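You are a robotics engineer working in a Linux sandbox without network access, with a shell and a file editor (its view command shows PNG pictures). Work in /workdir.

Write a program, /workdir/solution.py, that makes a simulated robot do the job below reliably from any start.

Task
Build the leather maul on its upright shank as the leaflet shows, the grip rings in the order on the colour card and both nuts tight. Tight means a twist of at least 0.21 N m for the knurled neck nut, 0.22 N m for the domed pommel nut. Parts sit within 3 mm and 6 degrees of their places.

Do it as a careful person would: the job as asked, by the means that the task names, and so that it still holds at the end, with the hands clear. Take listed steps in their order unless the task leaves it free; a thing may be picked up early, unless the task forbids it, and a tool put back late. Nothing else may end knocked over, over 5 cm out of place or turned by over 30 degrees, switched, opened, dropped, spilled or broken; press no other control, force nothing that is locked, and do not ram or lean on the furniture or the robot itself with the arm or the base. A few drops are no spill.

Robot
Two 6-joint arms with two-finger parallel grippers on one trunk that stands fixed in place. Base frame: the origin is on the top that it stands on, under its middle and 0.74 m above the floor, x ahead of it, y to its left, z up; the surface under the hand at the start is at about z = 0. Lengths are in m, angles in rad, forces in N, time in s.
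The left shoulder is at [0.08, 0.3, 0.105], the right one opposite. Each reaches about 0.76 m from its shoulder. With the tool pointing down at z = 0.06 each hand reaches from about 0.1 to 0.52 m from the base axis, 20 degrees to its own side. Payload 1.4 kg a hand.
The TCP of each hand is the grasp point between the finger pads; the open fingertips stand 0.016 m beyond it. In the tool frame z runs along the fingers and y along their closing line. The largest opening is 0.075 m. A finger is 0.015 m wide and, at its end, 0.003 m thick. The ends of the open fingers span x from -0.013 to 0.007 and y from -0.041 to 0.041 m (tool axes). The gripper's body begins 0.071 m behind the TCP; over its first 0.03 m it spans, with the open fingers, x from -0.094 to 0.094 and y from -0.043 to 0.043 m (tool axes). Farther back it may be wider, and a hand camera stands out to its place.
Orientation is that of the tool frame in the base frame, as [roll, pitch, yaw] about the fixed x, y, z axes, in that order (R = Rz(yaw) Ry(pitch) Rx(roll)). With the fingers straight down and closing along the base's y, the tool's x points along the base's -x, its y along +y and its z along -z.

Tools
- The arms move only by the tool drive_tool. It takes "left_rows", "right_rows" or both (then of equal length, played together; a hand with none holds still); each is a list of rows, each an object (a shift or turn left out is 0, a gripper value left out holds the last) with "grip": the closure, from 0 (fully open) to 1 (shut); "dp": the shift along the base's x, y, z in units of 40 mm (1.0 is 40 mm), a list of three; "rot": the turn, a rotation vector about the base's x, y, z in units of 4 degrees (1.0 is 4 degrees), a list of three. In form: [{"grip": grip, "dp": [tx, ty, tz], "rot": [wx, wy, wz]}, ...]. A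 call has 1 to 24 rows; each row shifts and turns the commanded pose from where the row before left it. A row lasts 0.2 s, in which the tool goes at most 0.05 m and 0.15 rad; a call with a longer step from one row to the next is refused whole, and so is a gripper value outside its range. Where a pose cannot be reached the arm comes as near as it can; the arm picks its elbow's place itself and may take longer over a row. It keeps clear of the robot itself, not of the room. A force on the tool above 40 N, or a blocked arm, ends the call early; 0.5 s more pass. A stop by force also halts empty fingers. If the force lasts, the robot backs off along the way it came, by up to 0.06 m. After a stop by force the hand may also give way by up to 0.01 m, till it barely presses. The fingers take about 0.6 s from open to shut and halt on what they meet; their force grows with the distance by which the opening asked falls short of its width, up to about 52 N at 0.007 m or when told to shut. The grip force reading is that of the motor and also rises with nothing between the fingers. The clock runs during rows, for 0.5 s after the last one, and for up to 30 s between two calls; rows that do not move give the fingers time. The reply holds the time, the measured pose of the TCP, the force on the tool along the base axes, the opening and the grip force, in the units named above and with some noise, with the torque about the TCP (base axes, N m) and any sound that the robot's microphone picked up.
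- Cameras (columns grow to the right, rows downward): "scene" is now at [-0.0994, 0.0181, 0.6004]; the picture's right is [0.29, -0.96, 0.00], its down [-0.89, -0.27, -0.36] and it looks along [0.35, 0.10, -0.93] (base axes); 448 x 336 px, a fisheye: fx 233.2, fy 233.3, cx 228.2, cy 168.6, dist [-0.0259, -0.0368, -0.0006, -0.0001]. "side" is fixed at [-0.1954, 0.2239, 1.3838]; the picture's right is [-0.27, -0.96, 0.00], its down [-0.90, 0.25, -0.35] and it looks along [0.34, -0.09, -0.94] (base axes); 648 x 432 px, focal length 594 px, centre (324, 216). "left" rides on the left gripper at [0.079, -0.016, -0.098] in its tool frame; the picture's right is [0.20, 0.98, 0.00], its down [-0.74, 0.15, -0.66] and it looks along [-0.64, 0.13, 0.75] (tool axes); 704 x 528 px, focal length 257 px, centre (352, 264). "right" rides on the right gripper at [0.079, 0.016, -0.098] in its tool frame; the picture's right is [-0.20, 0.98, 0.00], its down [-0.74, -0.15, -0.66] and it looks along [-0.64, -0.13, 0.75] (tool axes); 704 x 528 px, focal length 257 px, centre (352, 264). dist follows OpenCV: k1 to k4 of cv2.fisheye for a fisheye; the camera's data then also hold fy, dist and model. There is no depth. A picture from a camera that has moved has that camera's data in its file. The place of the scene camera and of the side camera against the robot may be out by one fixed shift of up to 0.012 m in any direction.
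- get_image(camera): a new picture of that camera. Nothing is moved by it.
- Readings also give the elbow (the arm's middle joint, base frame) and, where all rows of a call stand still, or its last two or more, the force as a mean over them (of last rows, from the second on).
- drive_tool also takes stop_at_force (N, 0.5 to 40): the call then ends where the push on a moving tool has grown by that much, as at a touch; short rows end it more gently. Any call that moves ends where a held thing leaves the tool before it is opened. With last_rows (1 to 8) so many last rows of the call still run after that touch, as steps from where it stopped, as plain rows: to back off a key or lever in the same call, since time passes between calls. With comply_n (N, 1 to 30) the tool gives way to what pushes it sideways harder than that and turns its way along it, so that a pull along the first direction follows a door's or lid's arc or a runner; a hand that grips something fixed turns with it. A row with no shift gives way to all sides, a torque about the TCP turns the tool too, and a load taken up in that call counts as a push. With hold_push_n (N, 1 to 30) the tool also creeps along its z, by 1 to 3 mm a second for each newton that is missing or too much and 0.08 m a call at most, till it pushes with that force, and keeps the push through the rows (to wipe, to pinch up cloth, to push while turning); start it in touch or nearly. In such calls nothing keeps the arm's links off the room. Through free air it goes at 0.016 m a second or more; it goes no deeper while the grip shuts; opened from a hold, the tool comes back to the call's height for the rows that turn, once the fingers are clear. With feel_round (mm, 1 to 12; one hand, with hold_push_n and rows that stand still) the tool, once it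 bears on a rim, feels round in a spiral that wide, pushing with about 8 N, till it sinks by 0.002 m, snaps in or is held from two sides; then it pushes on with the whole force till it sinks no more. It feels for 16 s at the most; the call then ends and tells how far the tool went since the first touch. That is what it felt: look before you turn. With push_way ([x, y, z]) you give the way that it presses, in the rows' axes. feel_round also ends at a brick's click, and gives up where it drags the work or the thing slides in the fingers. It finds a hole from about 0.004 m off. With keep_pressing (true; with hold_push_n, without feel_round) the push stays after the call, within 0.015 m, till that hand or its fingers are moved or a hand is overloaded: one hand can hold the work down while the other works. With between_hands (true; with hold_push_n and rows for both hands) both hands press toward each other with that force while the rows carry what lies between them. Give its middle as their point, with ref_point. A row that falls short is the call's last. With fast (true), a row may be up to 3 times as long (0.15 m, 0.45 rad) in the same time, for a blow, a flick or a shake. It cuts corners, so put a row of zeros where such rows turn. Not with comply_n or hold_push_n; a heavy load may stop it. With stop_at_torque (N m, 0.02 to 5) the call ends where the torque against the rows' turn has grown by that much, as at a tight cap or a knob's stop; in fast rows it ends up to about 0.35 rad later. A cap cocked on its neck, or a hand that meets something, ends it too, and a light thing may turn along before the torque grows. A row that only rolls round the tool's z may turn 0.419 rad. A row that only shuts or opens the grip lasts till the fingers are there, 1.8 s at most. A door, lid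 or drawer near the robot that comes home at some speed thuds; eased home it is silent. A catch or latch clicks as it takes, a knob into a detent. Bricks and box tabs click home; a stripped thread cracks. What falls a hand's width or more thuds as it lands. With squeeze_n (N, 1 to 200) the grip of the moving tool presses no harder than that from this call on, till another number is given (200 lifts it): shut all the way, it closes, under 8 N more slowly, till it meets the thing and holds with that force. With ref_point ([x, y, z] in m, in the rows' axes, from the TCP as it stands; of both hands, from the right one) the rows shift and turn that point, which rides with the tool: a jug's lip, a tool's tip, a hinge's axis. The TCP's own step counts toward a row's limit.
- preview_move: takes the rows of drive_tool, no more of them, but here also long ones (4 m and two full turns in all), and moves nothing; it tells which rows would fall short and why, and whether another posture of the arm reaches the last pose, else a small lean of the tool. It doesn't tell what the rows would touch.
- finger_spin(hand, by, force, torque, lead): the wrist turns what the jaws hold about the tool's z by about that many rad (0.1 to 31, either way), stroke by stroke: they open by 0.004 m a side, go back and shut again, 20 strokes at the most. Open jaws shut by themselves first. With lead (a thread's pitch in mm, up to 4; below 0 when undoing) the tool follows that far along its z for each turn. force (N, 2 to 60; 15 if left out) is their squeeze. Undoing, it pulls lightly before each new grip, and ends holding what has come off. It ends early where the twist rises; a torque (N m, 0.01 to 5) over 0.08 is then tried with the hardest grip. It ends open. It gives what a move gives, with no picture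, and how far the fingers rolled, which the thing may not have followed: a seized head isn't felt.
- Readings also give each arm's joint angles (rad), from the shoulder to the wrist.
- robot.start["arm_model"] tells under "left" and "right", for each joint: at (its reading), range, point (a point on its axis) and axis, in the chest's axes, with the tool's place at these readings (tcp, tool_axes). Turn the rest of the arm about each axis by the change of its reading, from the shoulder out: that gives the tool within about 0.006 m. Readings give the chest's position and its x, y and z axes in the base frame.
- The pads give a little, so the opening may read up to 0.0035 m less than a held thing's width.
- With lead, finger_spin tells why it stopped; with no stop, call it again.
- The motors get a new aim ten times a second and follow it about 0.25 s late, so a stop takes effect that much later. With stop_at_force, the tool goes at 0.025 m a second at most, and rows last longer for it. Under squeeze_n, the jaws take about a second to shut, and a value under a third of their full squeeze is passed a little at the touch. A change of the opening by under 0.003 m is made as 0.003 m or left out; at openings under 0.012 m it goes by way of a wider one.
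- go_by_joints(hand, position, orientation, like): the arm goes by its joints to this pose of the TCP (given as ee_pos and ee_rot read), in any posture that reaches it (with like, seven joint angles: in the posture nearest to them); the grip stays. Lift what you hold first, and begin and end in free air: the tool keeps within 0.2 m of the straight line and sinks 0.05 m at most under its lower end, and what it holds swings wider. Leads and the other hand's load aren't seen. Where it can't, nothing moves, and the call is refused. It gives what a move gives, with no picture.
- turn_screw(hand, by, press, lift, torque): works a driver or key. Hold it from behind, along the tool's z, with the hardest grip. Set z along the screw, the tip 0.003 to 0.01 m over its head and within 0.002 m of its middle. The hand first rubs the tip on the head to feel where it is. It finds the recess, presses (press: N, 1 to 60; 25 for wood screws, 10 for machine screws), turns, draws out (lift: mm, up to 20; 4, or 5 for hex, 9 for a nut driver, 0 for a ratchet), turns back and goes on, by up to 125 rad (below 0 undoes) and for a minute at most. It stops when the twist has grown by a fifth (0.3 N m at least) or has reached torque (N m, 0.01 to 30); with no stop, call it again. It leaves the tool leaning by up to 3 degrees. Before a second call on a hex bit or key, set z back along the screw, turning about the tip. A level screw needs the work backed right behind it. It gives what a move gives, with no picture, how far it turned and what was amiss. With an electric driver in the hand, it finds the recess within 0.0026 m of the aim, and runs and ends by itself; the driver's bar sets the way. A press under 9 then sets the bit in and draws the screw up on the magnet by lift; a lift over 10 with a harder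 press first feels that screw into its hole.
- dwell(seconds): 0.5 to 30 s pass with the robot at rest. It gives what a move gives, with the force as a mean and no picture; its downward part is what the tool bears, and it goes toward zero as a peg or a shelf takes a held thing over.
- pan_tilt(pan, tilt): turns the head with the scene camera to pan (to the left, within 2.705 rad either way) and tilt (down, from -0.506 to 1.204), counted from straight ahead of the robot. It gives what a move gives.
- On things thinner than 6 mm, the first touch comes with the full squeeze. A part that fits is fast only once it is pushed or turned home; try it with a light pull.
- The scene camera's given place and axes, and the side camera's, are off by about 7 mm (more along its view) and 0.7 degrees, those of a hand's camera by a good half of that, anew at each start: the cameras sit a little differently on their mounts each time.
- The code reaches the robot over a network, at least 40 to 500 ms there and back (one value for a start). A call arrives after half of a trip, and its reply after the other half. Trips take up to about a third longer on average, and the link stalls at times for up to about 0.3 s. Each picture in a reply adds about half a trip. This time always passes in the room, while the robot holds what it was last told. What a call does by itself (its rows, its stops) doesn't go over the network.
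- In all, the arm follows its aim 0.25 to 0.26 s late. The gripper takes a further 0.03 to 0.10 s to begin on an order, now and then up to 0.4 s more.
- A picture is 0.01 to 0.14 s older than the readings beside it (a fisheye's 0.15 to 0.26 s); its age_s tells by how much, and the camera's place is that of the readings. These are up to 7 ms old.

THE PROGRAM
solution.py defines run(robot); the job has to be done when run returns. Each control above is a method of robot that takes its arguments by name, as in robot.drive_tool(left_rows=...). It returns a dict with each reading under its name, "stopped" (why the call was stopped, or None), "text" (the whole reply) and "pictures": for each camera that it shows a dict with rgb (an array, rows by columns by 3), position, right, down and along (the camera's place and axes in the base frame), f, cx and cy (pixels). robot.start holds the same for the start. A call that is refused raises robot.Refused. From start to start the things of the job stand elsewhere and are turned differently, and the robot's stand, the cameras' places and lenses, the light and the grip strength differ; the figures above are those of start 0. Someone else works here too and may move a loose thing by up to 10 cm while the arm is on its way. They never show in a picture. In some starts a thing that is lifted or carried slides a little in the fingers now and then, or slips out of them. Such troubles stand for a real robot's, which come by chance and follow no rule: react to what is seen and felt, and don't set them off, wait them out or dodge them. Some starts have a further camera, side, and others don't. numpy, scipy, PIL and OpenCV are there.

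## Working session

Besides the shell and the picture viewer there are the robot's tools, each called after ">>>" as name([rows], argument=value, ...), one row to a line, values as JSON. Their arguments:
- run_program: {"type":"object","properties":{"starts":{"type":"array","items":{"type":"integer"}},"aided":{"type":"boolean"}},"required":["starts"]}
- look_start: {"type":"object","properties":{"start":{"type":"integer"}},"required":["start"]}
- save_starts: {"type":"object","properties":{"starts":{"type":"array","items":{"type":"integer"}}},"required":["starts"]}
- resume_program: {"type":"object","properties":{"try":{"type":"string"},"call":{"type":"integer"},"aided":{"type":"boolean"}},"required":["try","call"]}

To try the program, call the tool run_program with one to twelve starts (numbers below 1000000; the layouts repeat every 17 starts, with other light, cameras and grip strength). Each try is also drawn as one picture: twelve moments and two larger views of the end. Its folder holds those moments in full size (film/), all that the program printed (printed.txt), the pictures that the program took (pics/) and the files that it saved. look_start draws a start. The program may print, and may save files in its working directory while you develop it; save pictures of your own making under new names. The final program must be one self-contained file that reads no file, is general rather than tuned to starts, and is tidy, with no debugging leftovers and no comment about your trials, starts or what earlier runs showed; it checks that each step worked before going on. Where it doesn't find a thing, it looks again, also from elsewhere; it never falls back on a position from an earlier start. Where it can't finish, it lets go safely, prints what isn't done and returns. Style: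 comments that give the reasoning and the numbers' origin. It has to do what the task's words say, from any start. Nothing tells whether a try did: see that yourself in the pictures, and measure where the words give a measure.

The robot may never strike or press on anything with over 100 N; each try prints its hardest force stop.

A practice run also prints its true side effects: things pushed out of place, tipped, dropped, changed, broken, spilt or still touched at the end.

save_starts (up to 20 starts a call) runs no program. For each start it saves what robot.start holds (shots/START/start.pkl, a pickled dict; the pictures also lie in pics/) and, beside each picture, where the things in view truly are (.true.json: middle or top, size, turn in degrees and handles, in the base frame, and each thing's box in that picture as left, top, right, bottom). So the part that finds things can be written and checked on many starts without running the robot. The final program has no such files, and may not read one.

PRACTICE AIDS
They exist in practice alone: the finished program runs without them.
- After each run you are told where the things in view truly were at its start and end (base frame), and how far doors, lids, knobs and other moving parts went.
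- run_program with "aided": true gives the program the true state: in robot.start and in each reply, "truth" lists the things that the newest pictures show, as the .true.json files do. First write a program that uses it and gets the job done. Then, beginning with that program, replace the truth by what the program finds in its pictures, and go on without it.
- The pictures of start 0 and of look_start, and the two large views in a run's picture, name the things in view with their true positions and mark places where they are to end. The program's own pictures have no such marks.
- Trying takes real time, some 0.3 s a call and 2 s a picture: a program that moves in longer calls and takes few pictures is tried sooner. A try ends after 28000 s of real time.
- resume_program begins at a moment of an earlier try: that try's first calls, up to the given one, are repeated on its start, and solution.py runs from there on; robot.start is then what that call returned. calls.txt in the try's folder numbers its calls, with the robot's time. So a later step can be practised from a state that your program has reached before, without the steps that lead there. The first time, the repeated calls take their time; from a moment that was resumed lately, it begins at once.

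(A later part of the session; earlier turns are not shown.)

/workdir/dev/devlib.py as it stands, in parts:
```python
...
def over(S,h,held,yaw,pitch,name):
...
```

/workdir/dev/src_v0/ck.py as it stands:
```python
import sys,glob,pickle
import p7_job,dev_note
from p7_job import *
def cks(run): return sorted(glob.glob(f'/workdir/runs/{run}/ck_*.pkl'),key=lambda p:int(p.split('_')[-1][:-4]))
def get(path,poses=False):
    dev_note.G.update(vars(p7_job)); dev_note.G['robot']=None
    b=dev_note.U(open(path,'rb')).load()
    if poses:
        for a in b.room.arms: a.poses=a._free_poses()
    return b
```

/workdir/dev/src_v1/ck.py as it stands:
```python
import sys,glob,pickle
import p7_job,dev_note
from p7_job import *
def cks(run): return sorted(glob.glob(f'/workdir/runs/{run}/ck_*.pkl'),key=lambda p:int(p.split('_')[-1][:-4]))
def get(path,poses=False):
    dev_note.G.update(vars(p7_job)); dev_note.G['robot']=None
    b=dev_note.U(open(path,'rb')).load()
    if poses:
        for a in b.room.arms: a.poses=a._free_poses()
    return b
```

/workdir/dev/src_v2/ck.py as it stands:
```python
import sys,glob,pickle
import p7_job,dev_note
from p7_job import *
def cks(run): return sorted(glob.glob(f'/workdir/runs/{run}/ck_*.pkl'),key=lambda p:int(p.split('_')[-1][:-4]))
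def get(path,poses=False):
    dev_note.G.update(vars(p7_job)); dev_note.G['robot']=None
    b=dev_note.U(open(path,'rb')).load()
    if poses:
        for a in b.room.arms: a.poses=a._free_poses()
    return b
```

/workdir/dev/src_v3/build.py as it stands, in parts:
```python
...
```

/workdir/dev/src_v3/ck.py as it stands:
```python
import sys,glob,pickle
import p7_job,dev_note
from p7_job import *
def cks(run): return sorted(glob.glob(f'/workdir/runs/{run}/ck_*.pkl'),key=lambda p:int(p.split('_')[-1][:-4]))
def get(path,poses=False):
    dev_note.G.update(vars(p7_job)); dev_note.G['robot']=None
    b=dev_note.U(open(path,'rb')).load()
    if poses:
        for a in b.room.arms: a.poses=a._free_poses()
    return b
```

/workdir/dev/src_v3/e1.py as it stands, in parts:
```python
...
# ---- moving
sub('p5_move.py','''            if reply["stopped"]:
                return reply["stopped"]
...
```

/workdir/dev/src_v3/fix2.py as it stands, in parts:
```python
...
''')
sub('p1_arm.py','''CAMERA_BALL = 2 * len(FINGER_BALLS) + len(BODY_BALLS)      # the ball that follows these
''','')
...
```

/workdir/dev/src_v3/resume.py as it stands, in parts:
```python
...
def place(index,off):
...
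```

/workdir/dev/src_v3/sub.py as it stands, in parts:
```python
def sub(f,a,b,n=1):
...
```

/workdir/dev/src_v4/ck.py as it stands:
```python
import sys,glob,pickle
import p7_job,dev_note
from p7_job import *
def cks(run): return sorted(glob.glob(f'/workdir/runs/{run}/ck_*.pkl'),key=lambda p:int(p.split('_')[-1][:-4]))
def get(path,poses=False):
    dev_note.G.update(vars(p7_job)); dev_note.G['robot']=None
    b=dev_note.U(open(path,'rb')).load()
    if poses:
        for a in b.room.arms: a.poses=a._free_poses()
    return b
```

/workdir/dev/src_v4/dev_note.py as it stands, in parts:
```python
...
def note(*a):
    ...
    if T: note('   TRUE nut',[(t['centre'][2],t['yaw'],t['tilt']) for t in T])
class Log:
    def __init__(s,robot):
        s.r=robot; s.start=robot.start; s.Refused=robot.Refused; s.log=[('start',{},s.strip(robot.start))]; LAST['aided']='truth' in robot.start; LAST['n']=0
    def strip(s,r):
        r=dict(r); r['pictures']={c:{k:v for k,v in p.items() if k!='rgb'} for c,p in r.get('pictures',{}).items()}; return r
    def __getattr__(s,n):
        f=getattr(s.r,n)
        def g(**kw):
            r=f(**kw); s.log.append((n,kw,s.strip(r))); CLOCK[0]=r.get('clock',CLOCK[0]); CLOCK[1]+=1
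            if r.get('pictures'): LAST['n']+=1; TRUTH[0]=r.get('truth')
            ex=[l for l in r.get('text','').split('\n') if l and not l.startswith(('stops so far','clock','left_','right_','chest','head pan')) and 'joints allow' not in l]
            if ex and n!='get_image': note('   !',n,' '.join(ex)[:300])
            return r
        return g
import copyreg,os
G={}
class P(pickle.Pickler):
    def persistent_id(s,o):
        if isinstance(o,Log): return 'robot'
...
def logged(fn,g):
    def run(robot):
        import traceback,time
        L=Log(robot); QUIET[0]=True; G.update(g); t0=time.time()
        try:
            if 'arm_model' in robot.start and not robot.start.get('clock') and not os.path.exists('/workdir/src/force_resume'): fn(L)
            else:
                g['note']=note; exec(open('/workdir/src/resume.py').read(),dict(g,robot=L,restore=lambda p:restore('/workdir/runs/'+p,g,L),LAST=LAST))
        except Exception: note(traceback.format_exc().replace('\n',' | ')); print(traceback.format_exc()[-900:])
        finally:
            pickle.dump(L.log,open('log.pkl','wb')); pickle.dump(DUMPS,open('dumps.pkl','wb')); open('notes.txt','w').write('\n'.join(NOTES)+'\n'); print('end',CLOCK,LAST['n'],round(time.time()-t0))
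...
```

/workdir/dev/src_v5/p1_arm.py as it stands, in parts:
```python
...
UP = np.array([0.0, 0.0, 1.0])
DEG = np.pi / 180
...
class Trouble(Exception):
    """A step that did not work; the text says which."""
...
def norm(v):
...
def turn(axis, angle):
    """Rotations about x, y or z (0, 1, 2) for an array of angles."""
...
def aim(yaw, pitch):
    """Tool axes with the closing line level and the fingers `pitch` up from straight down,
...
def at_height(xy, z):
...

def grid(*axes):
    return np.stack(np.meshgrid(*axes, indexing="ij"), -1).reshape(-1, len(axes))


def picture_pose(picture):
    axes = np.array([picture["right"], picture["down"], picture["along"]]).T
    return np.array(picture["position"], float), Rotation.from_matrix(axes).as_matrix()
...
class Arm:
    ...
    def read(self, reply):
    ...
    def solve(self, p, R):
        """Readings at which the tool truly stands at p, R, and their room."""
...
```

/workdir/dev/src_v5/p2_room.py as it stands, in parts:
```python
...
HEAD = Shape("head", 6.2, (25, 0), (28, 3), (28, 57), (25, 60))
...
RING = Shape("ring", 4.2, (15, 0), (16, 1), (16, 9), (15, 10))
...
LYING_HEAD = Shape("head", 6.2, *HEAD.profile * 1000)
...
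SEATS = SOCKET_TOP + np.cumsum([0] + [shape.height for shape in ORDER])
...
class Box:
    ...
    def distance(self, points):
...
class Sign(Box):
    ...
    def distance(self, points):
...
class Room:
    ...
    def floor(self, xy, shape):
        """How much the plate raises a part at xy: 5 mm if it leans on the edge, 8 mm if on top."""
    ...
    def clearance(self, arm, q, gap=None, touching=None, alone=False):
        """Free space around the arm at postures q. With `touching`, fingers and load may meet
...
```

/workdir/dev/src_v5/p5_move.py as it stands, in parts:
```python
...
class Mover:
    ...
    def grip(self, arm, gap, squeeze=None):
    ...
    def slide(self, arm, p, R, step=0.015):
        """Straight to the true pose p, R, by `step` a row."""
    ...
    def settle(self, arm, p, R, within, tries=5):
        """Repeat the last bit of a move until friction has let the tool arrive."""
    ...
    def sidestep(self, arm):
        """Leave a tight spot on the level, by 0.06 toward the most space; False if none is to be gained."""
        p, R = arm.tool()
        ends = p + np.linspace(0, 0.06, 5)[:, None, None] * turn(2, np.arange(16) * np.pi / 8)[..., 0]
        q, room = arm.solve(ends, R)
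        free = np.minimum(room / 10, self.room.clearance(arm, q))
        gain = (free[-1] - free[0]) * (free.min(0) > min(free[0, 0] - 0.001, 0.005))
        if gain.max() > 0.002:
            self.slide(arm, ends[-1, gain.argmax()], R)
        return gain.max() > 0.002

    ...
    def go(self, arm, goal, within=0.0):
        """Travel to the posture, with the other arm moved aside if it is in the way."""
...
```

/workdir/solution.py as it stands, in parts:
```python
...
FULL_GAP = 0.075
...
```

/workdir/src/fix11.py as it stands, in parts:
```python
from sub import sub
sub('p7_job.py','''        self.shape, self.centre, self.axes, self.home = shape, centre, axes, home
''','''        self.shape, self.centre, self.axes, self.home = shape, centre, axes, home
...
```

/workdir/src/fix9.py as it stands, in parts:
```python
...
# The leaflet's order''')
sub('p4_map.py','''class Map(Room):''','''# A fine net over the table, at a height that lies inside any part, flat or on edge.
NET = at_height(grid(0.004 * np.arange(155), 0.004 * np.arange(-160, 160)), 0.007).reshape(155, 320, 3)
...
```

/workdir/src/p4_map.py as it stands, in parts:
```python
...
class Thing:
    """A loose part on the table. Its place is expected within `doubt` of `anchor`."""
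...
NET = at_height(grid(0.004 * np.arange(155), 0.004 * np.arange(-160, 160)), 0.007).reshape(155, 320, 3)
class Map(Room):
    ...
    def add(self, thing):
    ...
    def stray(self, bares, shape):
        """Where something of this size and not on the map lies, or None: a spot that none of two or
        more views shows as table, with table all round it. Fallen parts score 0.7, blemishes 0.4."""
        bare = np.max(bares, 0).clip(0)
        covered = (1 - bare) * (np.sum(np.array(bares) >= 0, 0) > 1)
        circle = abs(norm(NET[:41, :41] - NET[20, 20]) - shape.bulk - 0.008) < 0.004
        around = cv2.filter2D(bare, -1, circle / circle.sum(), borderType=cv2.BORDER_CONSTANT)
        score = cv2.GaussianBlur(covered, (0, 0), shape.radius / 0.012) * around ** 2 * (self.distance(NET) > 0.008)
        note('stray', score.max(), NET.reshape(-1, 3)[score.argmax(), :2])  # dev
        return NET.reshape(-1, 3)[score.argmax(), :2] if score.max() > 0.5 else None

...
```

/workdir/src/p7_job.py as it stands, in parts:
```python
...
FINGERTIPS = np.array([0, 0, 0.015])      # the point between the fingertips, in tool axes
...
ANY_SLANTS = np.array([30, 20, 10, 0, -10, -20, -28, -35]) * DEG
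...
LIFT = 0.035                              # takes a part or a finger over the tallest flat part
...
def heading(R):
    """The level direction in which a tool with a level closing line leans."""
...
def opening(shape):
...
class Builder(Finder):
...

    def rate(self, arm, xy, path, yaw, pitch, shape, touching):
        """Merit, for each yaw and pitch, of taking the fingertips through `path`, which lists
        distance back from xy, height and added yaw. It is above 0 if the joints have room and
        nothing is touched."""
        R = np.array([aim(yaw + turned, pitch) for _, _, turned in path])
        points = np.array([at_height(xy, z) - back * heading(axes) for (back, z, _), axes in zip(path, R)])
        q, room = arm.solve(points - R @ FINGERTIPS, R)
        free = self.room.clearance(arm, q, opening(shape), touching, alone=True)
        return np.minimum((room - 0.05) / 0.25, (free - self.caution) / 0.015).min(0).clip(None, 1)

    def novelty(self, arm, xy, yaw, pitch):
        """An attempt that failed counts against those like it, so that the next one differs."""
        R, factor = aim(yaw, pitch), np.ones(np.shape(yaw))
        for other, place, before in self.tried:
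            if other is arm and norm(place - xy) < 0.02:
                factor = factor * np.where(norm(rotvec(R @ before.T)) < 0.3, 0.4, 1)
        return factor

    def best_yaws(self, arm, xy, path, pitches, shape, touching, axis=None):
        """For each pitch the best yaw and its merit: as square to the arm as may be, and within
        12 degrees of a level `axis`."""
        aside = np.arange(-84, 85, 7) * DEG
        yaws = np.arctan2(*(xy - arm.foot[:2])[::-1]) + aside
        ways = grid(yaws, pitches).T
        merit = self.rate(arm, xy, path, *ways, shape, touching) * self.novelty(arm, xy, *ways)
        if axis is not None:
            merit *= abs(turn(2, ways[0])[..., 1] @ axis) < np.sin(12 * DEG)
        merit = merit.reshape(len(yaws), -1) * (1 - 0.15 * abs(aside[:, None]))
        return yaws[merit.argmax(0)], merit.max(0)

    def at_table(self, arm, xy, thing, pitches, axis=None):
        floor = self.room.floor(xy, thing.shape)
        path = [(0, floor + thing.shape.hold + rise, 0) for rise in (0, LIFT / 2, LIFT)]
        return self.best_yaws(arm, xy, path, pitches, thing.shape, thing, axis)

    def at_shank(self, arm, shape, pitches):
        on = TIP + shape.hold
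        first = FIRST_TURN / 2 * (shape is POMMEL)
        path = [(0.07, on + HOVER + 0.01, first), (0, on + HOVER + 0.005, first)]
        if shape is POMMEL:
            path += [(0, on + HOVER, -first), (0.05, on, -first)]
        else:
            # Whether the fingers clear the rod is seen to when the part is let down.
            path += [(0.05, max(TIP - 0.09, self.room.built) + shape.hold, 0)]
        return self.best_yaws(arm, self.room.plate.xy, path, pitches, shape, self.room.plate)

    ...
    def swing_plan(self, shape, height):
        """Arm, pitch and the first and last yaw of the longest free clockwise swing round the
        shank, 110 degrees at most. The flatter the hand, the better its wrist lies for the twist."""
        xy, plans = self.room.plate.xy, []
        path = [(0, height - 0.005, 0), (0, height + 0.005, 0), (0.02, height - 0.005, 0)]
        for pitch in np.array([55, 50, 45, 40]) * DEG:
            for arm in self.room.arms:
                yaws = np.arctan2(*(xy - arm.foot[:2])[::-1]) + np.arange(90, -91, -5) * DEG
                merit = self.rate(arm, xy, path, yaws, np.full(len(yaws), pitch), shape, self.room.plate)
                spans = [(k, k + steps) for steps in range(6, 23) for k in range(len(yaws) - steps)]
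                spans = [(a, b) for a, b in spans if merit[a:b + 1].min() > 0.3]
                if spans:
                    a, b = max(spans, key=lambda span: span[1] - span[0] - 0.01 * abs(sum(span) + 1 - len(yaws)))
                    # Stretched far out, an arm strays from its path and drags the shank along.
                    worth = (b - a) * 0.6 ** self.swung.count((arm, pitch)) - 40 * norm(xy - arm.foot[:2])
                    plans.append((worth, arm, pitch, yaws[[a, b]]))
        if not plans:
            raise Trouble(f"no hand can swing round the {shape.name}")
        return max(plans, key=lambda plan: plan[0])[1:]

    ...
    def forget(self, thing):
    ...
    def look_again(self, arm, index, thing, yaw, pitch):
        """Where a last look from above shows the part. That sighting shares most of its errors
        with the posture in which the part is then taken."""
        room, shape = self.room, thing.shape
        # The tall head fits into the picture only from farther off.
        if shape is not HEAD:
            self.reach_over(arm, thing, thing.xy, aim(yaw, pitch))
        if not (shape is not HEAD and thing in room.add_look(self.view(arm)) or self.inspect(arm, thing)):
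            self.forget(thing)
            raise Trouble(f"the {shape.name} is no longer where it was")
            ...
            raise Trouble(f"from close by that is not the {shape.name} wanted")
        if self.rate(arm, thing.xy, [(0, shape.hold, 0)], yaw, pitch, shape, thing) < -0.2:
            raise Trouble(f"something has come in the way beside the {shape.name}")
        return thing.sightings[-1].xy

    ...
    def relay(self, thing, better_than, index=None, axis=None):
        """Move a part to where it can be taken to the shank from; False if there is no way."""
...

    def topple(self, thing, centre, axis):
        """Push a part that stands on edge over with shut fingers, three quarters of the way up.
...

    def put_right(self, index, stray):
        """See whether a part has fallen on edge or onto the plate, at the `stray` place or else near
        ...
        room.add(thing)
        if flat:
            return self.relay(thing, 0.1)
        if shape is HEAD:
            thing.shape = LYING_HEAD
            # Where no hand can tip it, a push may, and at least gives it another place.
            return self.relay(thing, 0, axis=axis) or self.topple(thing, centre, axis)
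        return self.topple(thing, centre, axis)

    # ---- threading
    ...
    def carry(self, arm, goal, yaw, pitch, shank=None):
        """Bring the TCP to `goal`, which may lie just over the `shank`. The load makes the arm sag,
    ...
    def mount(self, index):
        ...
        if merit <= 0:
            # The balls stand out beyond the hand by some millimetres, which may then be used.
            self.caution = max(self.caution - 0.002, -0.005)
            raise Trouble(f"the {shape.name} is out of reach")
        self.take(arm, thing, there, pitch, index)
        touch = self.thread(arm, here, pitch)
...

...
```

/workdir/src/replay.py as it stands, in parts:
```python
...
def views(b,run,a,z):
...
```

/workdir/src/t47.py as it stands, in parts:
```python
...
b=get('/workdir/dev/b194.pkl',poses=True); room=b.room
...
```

View /workdir/view/a.png

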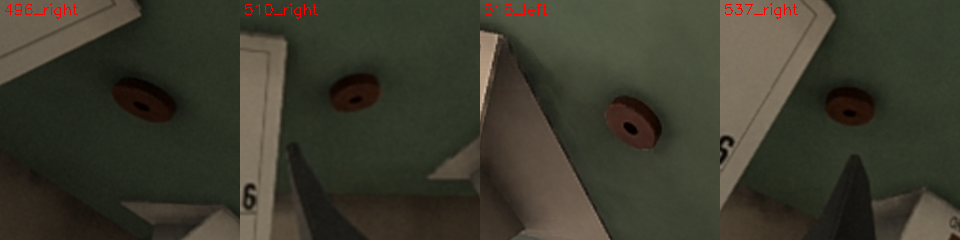

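```bash
cd /workdir/src; export OMP_NUM_THREADS=1; python3 - <<'E'
from sub import sub
import re
s=open('p7_job.py').read()
a=s.index('    def topple('); z=s.index('    def put_right(')
s=s[:a]+'''    def push_plans(self, thing, centre, axis):
        """Merit, arm, tool axes and the fingertips' first and last place for each way of pushing
        a part: a flat one to any side, one on edge along its axis and three quarters of the way up."""
        room, shape, flat = self.room, thing.shape, axis[2] > 0.5
        behind = shape.radius + 0.014 if flat else shape.middle + 0.02
        # The pommel has to fall on its base.
        for way in COMPASS if flat else [-axis, axis][:1 + bool(shape.bore)]:
            ends = [centre - behind * way, centre + shape.radius * way]
            for end in ends:
                end[2] = room.floor(end, RING) + RING.hold if flat else centre[2] + shape.radius / 2
            # Rated 6 mm higher, the fingers do not count as touching what they slide on.
            paths = [[(0, end[2] + rise, 0) for rise in (0.006, LIFT)] for end in ends]
            goal = centre[:2] + (2 * shape.radius if flat else shape.radius + 0.005) * way[:2]
            space = room.distance(at_height(goal, 0), thing) - shape.radius
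            # It should end with space for the fingers round it, and not stray toward the table's edge.
            worse = np.clip(1 - space / 0.025, 0, 1) / 2 + 3 * max(norm(goal - room.plate.xy) - norm(thing.xy - room.plate.xy), 0) * (norm(goal - room.plate.xy) > 0.15)
            for arm in room.arms:
                yaws, merits = self.best_yaws(arm, ends[0][:2], paths[0], ANY_SLANTS, 0, None if flat else thing)
                merits = np.minimum(merits, self.rate(arm, ends[1], paths[1], yaws, ANY_SLANTS, 0, thing))
                k = merits.argmax()
                yield min(merits[k], 0.5) - worse, arm, aim(yaws[k], ANY_SLANTS[k]), *ends

    def push(self, thing, centre, axis):
        """With shut fingers, push a flat part out of a tight spot, or one on edge over."""
        merit, arm, R, start, end = max(self.push_plans(thing, centre, axis), key=lambda plan: plan[0])
        note('topple', merit, arm.hand, start, end)  # dev
        if merit < -0.8:
            raise Trouble(f"the {thing.shape.name} lies out of reach")
        self.tried.append((arm, start[:2], R))
        path = np.array([start + LIFT * UP, start, end, end + LIFT * UP]) - R @ FINGERTIPS
        self.grip(arm, 0)
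        self.go(arm, arm.solve(path[0], R)[0])
        self.settle(arm, path[0], R, 0.003, 2)
        self.settle(arm, path[1], R, 0.002, 2)
        self.slide(arm, path[2], R, step=0.006)
        self.slide(arm, path[3], R)
        self.forget(thing)
        self.lost_at = end[:2]
        self.room.add(Thing(end[:2] + (axis[2] > 0.5) * (end - centre)[:2], thing.shape, 0.04))
        return True

'''+s[z:]
s=s.replace('def rate(self, arm, xy, path, yaw, pitch, shape, touching):','def rate(self, arm, xy, path, yaw, pitch, gap, touching):')
s=s.replace('free = self.room.clearance(arm, q, opening(shape), touching, alone=True)','free = self.room.clearance(arm, q, gap, touching, alone=True)')
s=s.replace('def best_yaws(self, arm, xy, path, pitches, shape, touching, axis=None):','def best_yaws(self, arm, xy, path, pitches, gap, touching, axis=None):')
s=s.replace('merit = self.rate(arm, xy, path, *ways, shape, touching)','merit = self.rate(arm, xy, path, *ways, gap, touching)')
s=s.replace('return self.best_yaws(arm, xy, path, pitches, thing.shape, thing, axis)','return self.best_yaws(arm, xy, path, pitches, opening(thing.shape), thing, axis)')
s=s.replace('path, pitches, shape, self.room.plate)','path, pitches, opening(shape), self.room.plate)')
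s=s.replace('np.full(len(yaws), pitch), shape, self.room.plate)','np.full(len(yaws), pitch), opening(shape), self.room.plate)')
s=s.replace('yaw, pitch, shape, thing) < -0.2','yaw, pitch, opening(shape), thing) < -0.2')
s=s.replace('''        if flat:
            return self.relay(thing, 0.1)
        if shape is HEAD:
            thing.shape = LYING_HEAD
            # Where no hand can tip it, a push may, and at least gives it another place.
            return self.relay(thing, 0, axis=axis) or self.topple(thing, centre, axis)
        return self.topple(thing, centre, axis)
''','''        if flat:
            return self.relay(thing, 0.1) or self.push(thing, centre, axis)
        if shape is HEAD:
            thing.shape = LYING_HEAD
            # Where no hand can tip it, a push may, and at least gives it another place.
            return self.relay(thing, 0, axis=axis) or self.push(thing, centre, axis)
        return self.push(thing, centre, axis)
''')
open('p7_job.py','w').write(s)
sub('p5_move.py','''np.linspace(0, 0.06, 5)[:, None, None] * turn(2, np.arange(16) * np.pi / 8)[..., 0]''','''np.linspace(0, 0.06, 5)[:, None, None] * COMPASS''')
sub('p1_arm.py','''def grid(*axes):
    return np.stack(np.meshgrid(*axes, indexing="ij"), -1).reshape(-1, len(axes))
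''','''def grid(*axes):
    return np.stack(np.meshgrid(*axes, indexing="ij"), -1).reshape(-1, len(axes))


COMPASS = turn(2, np.arange(16) * np.pi / 8)[..., 0]      # level directions all round
''')
E
grep -n "self.rate(\|best_yaws(" p7_job.py | cut -c1-170
cat >> t47.py <<'E'
import time; t0=time.time()
for m,arm,R,s,e in sorted(b.push_plans(th,c,ax),key=lambda p:-p[0])[:6]:
    print(round(m,2),arm.hand,round(np.arctan2(*heading(R)[1::-1])/DEG),round(np.arctan2(R[:,2]@heading(R),-R[2,2])/DEG),s,e)
print(time.time()-t0)
E
python3 t47.py 2>&1 | tail -8 | cut -c1-250
```

```text
84:    def best_yaws(self, arm, xy, path, pitches, gap, touching, axis=None):
90:        merit = self.rate(arm, xy, path, *ways, gap, touching) * self.novelty(arm, xy, *ways)
99:        return self.best_yaws(arm, xy, path, pitches, opening(thing.shape), thing, axis)
110:        return self.best_yaws(arm, self.room.plate.xy, path, pitches, opening(shape), self.room.plate)
164:                merit = self.rate(arm, xy, path, yaws, np.full(len(yaws), pitch), opening(shape), self.room.plate)
205:        if self.rate(arm, thing.xy, [(0, shape.hold, 0)], yaw, pitch, opening(shape), thing) < -0.2:
284:                yaws, merits = self.best_yaws(arm, ends[0][:2], paths[0], ANY_SLANTS, 0, None if flat else thing)
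285:                merits = np.minimum(merits, self.rate(arm, ends[1], paths[1], yaws, ANY_SLANTS, 0, thing))
None
0.03 right 103 30 [ 0.366 -0.045  0.009] [ 0.334 -0.078  0.003]
0.03 left -27 10 [ 0.366 -0.045  0.009] [ 0.334 -0.078  0.003]
-0.15 right 59 30 [ 0.373 -0.055  0.009] [ 0.33  -0.072  0.003]
-0.25 right -1 0 [ 0.356 -0.039  0.009] [ 0.339 -0.081  0.003]
-0.35 right 92 30 [ 0.345 -0.096  0.003] [ 0.345 -0.05   0.009]
-0.35 left 21 30 [ 0.317 -0.078  0.003] [ 0.36  -0.06   0.009]
0.34516406059265137
```

```bash
cd /workdir/src; export OMP_NUM_THREADS=1; python3 - <<'E'
from sub import sub
s=open('p7_job.py').read()
a=s.index('    def push_plans('); z=s.index('    def put_right(')
s=s[:a]+'''    def push_plans(self, thing, centre, axis):
        """Merit, arm, tool axes, the fingertips' first and last place and the part's goal for each way of
        pushing it: a flat part to any side, one on edge along its axis and three quarters of the way up."""
        room, shape, flat = self.room, thing.shape, axis[2] > 0.5
        behind, travel = (shape.radius + 0.014, 2 * shape.radius) if flat else (shape.middle + 0.02, shape.radius + 0.005)
        # The pommel has to fall on its base.
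        for way in COMPASS if flat else [-axis, axis][:1 + bool(shape.bore)]:
            start, end, goal = centre + np.outer([-behind, shape.radius, travel], way)
            for p in start, end:
                p[2] = room.floor(p, RING) + RING.hold if flat else centre[2] + shape.radius / 2
            # Rated 6 mm higher, the fingers do not count as touching what they slide on.
            first, last = ([(0, p[2] + rise, 0) for rise in (0.006, LIFT)] for p in (start, end))
            # It should end with space round it, and not stray toward the table's edge.
            cramped = np.clip(1 - (room.distance(at_height(goal, 0), thing) - shape.radius) / 0.025, 0, 2)
            astray = max(norm(goal[:2] - room.plate.xy) - 0.15, 0)
            for arm in room.arms:
                yaws, merits = self.best_yaws(arm, start[:2], first, ANY_SLANTS, 0, None if flat else thing)
                merits = np.minimum(merits, self.rate(arm, end, last, yaws, ANY_SLANTS, 0, thing))
                k = merits.argmax()
                if merits[k] > -0.2:
                    merit = min(merits[k], 0.5) + self.novelty(arm, start[:2], yaws[k], ANY_SLANTS[k])
                    yield merit - cramped / 2 - 3 * astray, arm, aim(yaws[k], ANY_SLANTS[k]), start, end, goal[:2]

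    def push(self, thing, centre, axis):
        """With shut fingers, push a flat part out of a tight spot, or one on edge over."""
        plans = list(self.push_plans(thing, centre, axis))
        if not plans:
            self.dare()
            raise Trouble(f"the {thing.shape.name} is out of reach")
        _, arm, R, start, end, goal = max(plans, key=lambda plan: plan[0])
        note('topple', arm.hand, centre, axis, start, end)  # dev
        self.tried.append((arm, start[:2], R))
        path = np.array([start + LIFT * UP, start, end, end + LIFT * UP]) - R @ FINGERTIPS
        self.grip(arm, 0)
        self.go(arm, arm.solve(path[0], R)[0])
        self.settle(arm, path[0], R, 0.003, 2)
        self.settle(arm, path[1], R, 0.002, 2)
        self.forget(thing)
        self.slide(arm, path[2], R, step=0.006)
        self.slide(arm, path[3], R)
        self.lost_at = goal
        self.room.add(Thing(goal, thing.shape, 0.04))
        self.grip(arm, FULL_GAP)

'''+s[z:]
open('p7_job.py','w').write(s)
sub('p7_job.py','''        if flat:
            return self.relay(thing, 0.1) or self.push(thing, centre, axis)
        if shape is HEAD:
            thing.shape = LYING_HEAD
            # Where no hand can tip it, a push may, and at least gives it another place.
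            return self.relay(thing, 0, axis=axis) or self.push(thing, centre, axis)
        return self.push(thing, centre, axis)
''','''        if shape is HEAD and not flat:
            thing.shape = LYING_HEAD
        # Where no hand can tip the head, a push may, and at least gives it another place.
        if not (self.relay(thing, 0.1) if flat else shape is HEAD and self.relay(thing, 0, axis=axis)):
            self.push(thing, centre, axis)
        return True
''')
sub('p7_job.py','''            # The balls stand out beyond the hand by some millimetres, which may then be used.
            self.caution = max(self.caution - 0.002, -0.005)
            raise Trouble(f"the {shape.name} is out of reach")
''','''            self.push(thing, at_height(thing.xy, shape.middle), UP)
            self.dare()
            return None
''')
sub('p7_job.py','''    def novelty(self,''','''    def dare(self):
        """The balls stand out beyond the hand by some millimetres, which are used if nothing else will do."""
        self.caution = max(self.caution - 0.002, -0.005)

    def novelty(self,''')
E
sed -i 's/for m,arm,R,s,e in/for m,arm,R,s,e,g in/' t47.py; python3 t47.py 2>&1 | tail -7 | cut -c1-250; cat resume.py | head -40; cat drops.py
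```

```text
1.03 right 103 30 [ 0.366 -0.045  0.009] [ 0.334 -0.078  0.003]
1.03 left -27 10 [ 0.366 -0.045  0.009] [ 0.334 -0.078  0.003]
0.85 right 59 30 [ 0.373 -0.055  0.009] [ 0.33  -0.072  0.003]
0.75 right -1 0 [ 0.356 -0.039  0.009] [ 0.339 -0.081  0.003]
0.55 left 35 0 [ 0.373 -0.055  0.009] [ 0.33  -0.072  0.003]
0.44 right -41 -35 [ 0.345 -0.036  0.009] [ 0.345 -0.082  0.003]
0.3682544231414795
b=Builder(robot); b.prepare(); checkpoint(b,'prepared')
room=b.room
for k in range(3):
  for thing in list(room.things):
    if thing in room.things and thing.shape is not HEAD and thing.sightings and b.direct_plan(thing,thing.xy)[0]<.15:
        index=[i for i in range(14) if thing in room.choices(i)]
        b.find(0,b.lost_at)
        try:
            print('relay',thing.xy,b.relay(thing,.1))
        except Trouble as t:
            print('T',t); checkpoint(b,'trouble')
            try: b.recover()
            except Trouble as t: print('T2',t); checkpoint(b,'trouble2')
# where each part that left the fingers came to lie
import sys,glob,pickle,numpy as np
np.set_printoptions(precision=3,suppress=True,linewidth=200)
for d in sorted(sum((glob.glob(f'/workdir/runs/{a}*') for a in sys.argv[1:]),[])):
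    try: log=pickle.load(open(d+'/log.pkl','rb'))
    except Exception: continue
    for i,(n,kw,r) in enumerate(log):
        if 'left the tool' not in (r.get('stopped') or ''): continue
        h='left' if 'left_rows' in kw else 'right'; p=np.array(r[h+'_ee_pos']); T=[]
        before=[(k,t) for k in range(i-1,i-6,-1) for t in log[k][2].get('truth') or [] if h+'_ee_pos' in log[k][2] and np.linalg.norm(np.array(t['centre'])-log[k][2][h+'_ee_pos'])<.035]
        name=before[0][1]['name'] if before else '?'
        old=[np.array(t['centre']) for k in range(max(i-12,0),i) for t in log[k][2].get('truth') or []]
        for k in range(i,min(i+12,len(log))):
            for t in log[k][2].get('truth') or []:
                c=np.array(t['centre'])
                if t['name']==name and not any(np.linalg.norm(c-o)<.003 for o in old): T.append((c,t['tilt']))
        print(d[-11:],i,name,'hand at',p,'thud' in r['text'],'->',T[0] if T else None,T[-1] if T else None)
```

```bash
cd /workdir/src; export OMP_NUM_THREADS=1; cat > t48.py <<'E'
from replay import *
from ck import get
run='046_start194'
b=get('/workdir/dev/b194.pkl'); room=b.room
keep=[[0.379,-0.074],[0.189,-0.16],[0.235,-0.038],[0.226,0.093],[0.116,-0.04],[0.539,0.009],[0.349,0.362]]
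room.things=[t for t in room.things if min(norm(np.array(keep)-t.xy))<0.02]; room.built=SEATS[6]
V=views(b,run,494,580); bares=[room.bare(v) for v in V.values()]; shape=RING; self=room
bare = np.max(bares, 0).clip(0)
covered = (1 - bare) * (np.sum(np.array(bares) >= 0, 0) > 1)
circle = abs(norm(NET[:41, :41] - NET[20, 20]) - shape.bulk - 0.008) < 0.004
D=self.distance(NET)
ims=[bare]
for mode in (0,1):
    known=(D<0.004)*mode
    around = cv2.filter2D(np.maximum(bare,0.8*known), -1, circle / circle.sum(), borderType=cv2.BORDER_CONSTANT)
    score = cv2.GaussianBlur(covered*(1-known), (0, 0), shape.radius / 0.012) * around ** 2 * (D > 0.008)
    pk=(score==maximum_filter(score,7))&(score>.2); o=np.argsort(-score[pk])[:6]
    print(mode,[(round(float(s),2),p[:2].round(3).tolist()) for s,p in zip(score[pk][o],NET[pk][o])]); ims.append(score)
cv2.imwrite('/workdir/view/a.png',cv2.resize((np.vstack([ims[0],ims[2]])*255).astype(np.uint8),None,fx=2.5,fy=2.5)); print('ok')
E
python3 t48.py 2>&1 | tail -7 | cut -c1-250
```

```text
0 [(0.29, [0.336, -0.076]), (0.21, [0.264, -0.608]), (0.21, [0.244, -0.608]), (0.21, [0.208, -0.604])]
1 [(0.75, [0.34, -0.072]), (0.28, [0.516, -0.052]), (0.28, [0.572, -0.508]), (0.21, [0.264, -0.608]), (0.21, [0.244, -0.608]), (0.21, [0.208, -0.604])]
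ok
```

```bash
cd /workdir/src; export OMP_NUM_THREADS=1; python3 - <<'E'
from sub import sub
sub('p4_map.py','''        """Where something of this size and not on the map lies, or None: a spot that none of two or
        more views shows as table, with table all round it. Fallen parts score 0.7, blemishes 0.4."""
        bare = np.max(bares, 0).clip(0)
        covered = (1 - bare) * (np.sum(np.array(bares) >= 0, 0) > 1)
        circle = abs(norm(NET[:41, :41] - NET[20, 20]) - shape.bulk - 0.008) < 0.004
        around = cv2.filter2D(bare, -1, circle / circle.sum(), borderType=cv2.BORDER_CONSTANT)
        score = cv2.GaussianBlur(covered, (0, 0), shape.radius / 0.012) * around ** 2 * (self.distance(NET) > 0.008)
''','''        """Where something of this size and not on the map lies, or None: a spot that none of two or more
        views shows as table, with table or known things all round it. Fallen parts score 0.7, blemishes 0.4."""
        bare, space = np.max(bares, 0).clip(0), self.distance(NET)
        covered = (1 - bare) * (np.sum(np.array(bares) >= 0, 0) > 1) * (space > 0.004)
        circle = abs(norm(NET[:41, :41] - NET[20, 20]) - shape.bulk - 0.008) < 0.004
        explained = np.maximum(bare, 0.8 * (space < 0.004))
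        around = cv2.filter2D(explained, -1, circle / circle.sum(), borderType=cv2.BORDER_CONSTANT)
        score = cv2.GaussianBlur(covered, (0, 0), shape.radius / 0.012) * around ** 2 * (space > 0.008)
''')
s=open('dev_note.py').read()
s=s.replace('''        def g(**kw):
            r=f(**kw); s.log''','''        def g(**kw):
            if n=='drive_tool' and DROP and DROP[0] is not None:
                key=DROP[1]+'_rows'; rows=kw.get(key) or []; moving=[x for x in rows if 'dp' in x]
                if moving and DROP[0]<len(moving):
                    k=DROP[0]; DROP[0]=None
                    note('INJECT row',k,'of',len(moving))
                    g(**{key:(moving[:k]+[dict(x,grip=DROP[2]) for x in moving[k:k+3]])[-24:]}); r=g(**{key:[{'grip':1}]})
                    note('INJECTED at',np.array(r[DROP[1]+'_ee_pos']))
                    return dict(r,stopped='injected: the held thing left the tool')
                DROP[0]-=len(moving)
            r=f(**kw); s.log''')
s=s.replace('class Log:','DROP=[]\nclass Log:')
s=s.replace('''        try:
            if 'arm_model' ''','''        if os.path.exists('/workdir/src/inject'):
            chance=float(open('/workdir/src/inject').read()); rng=np.random.default_rng(); carry=g['Builder'].carry
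            def patched(self,arm,*a,**k):
                if rng.random()<chance*(.4 if self.faults>2 else 1): DROP[:]=[int(rng.integers(1,22)),arm.hand,max(1-(arm.gap+.008)/.075,0)]
                try: return carry(self,arm,*a,**k)
                finally: DROP[:]=[]
            g['Builder'].carry=patched
        try:
            if 'arm_model' ''')
open('dev_note.py','w').write(s)
E
echo 0.45 > inject; python3 build.py dev
```

```text
2276 lines
```

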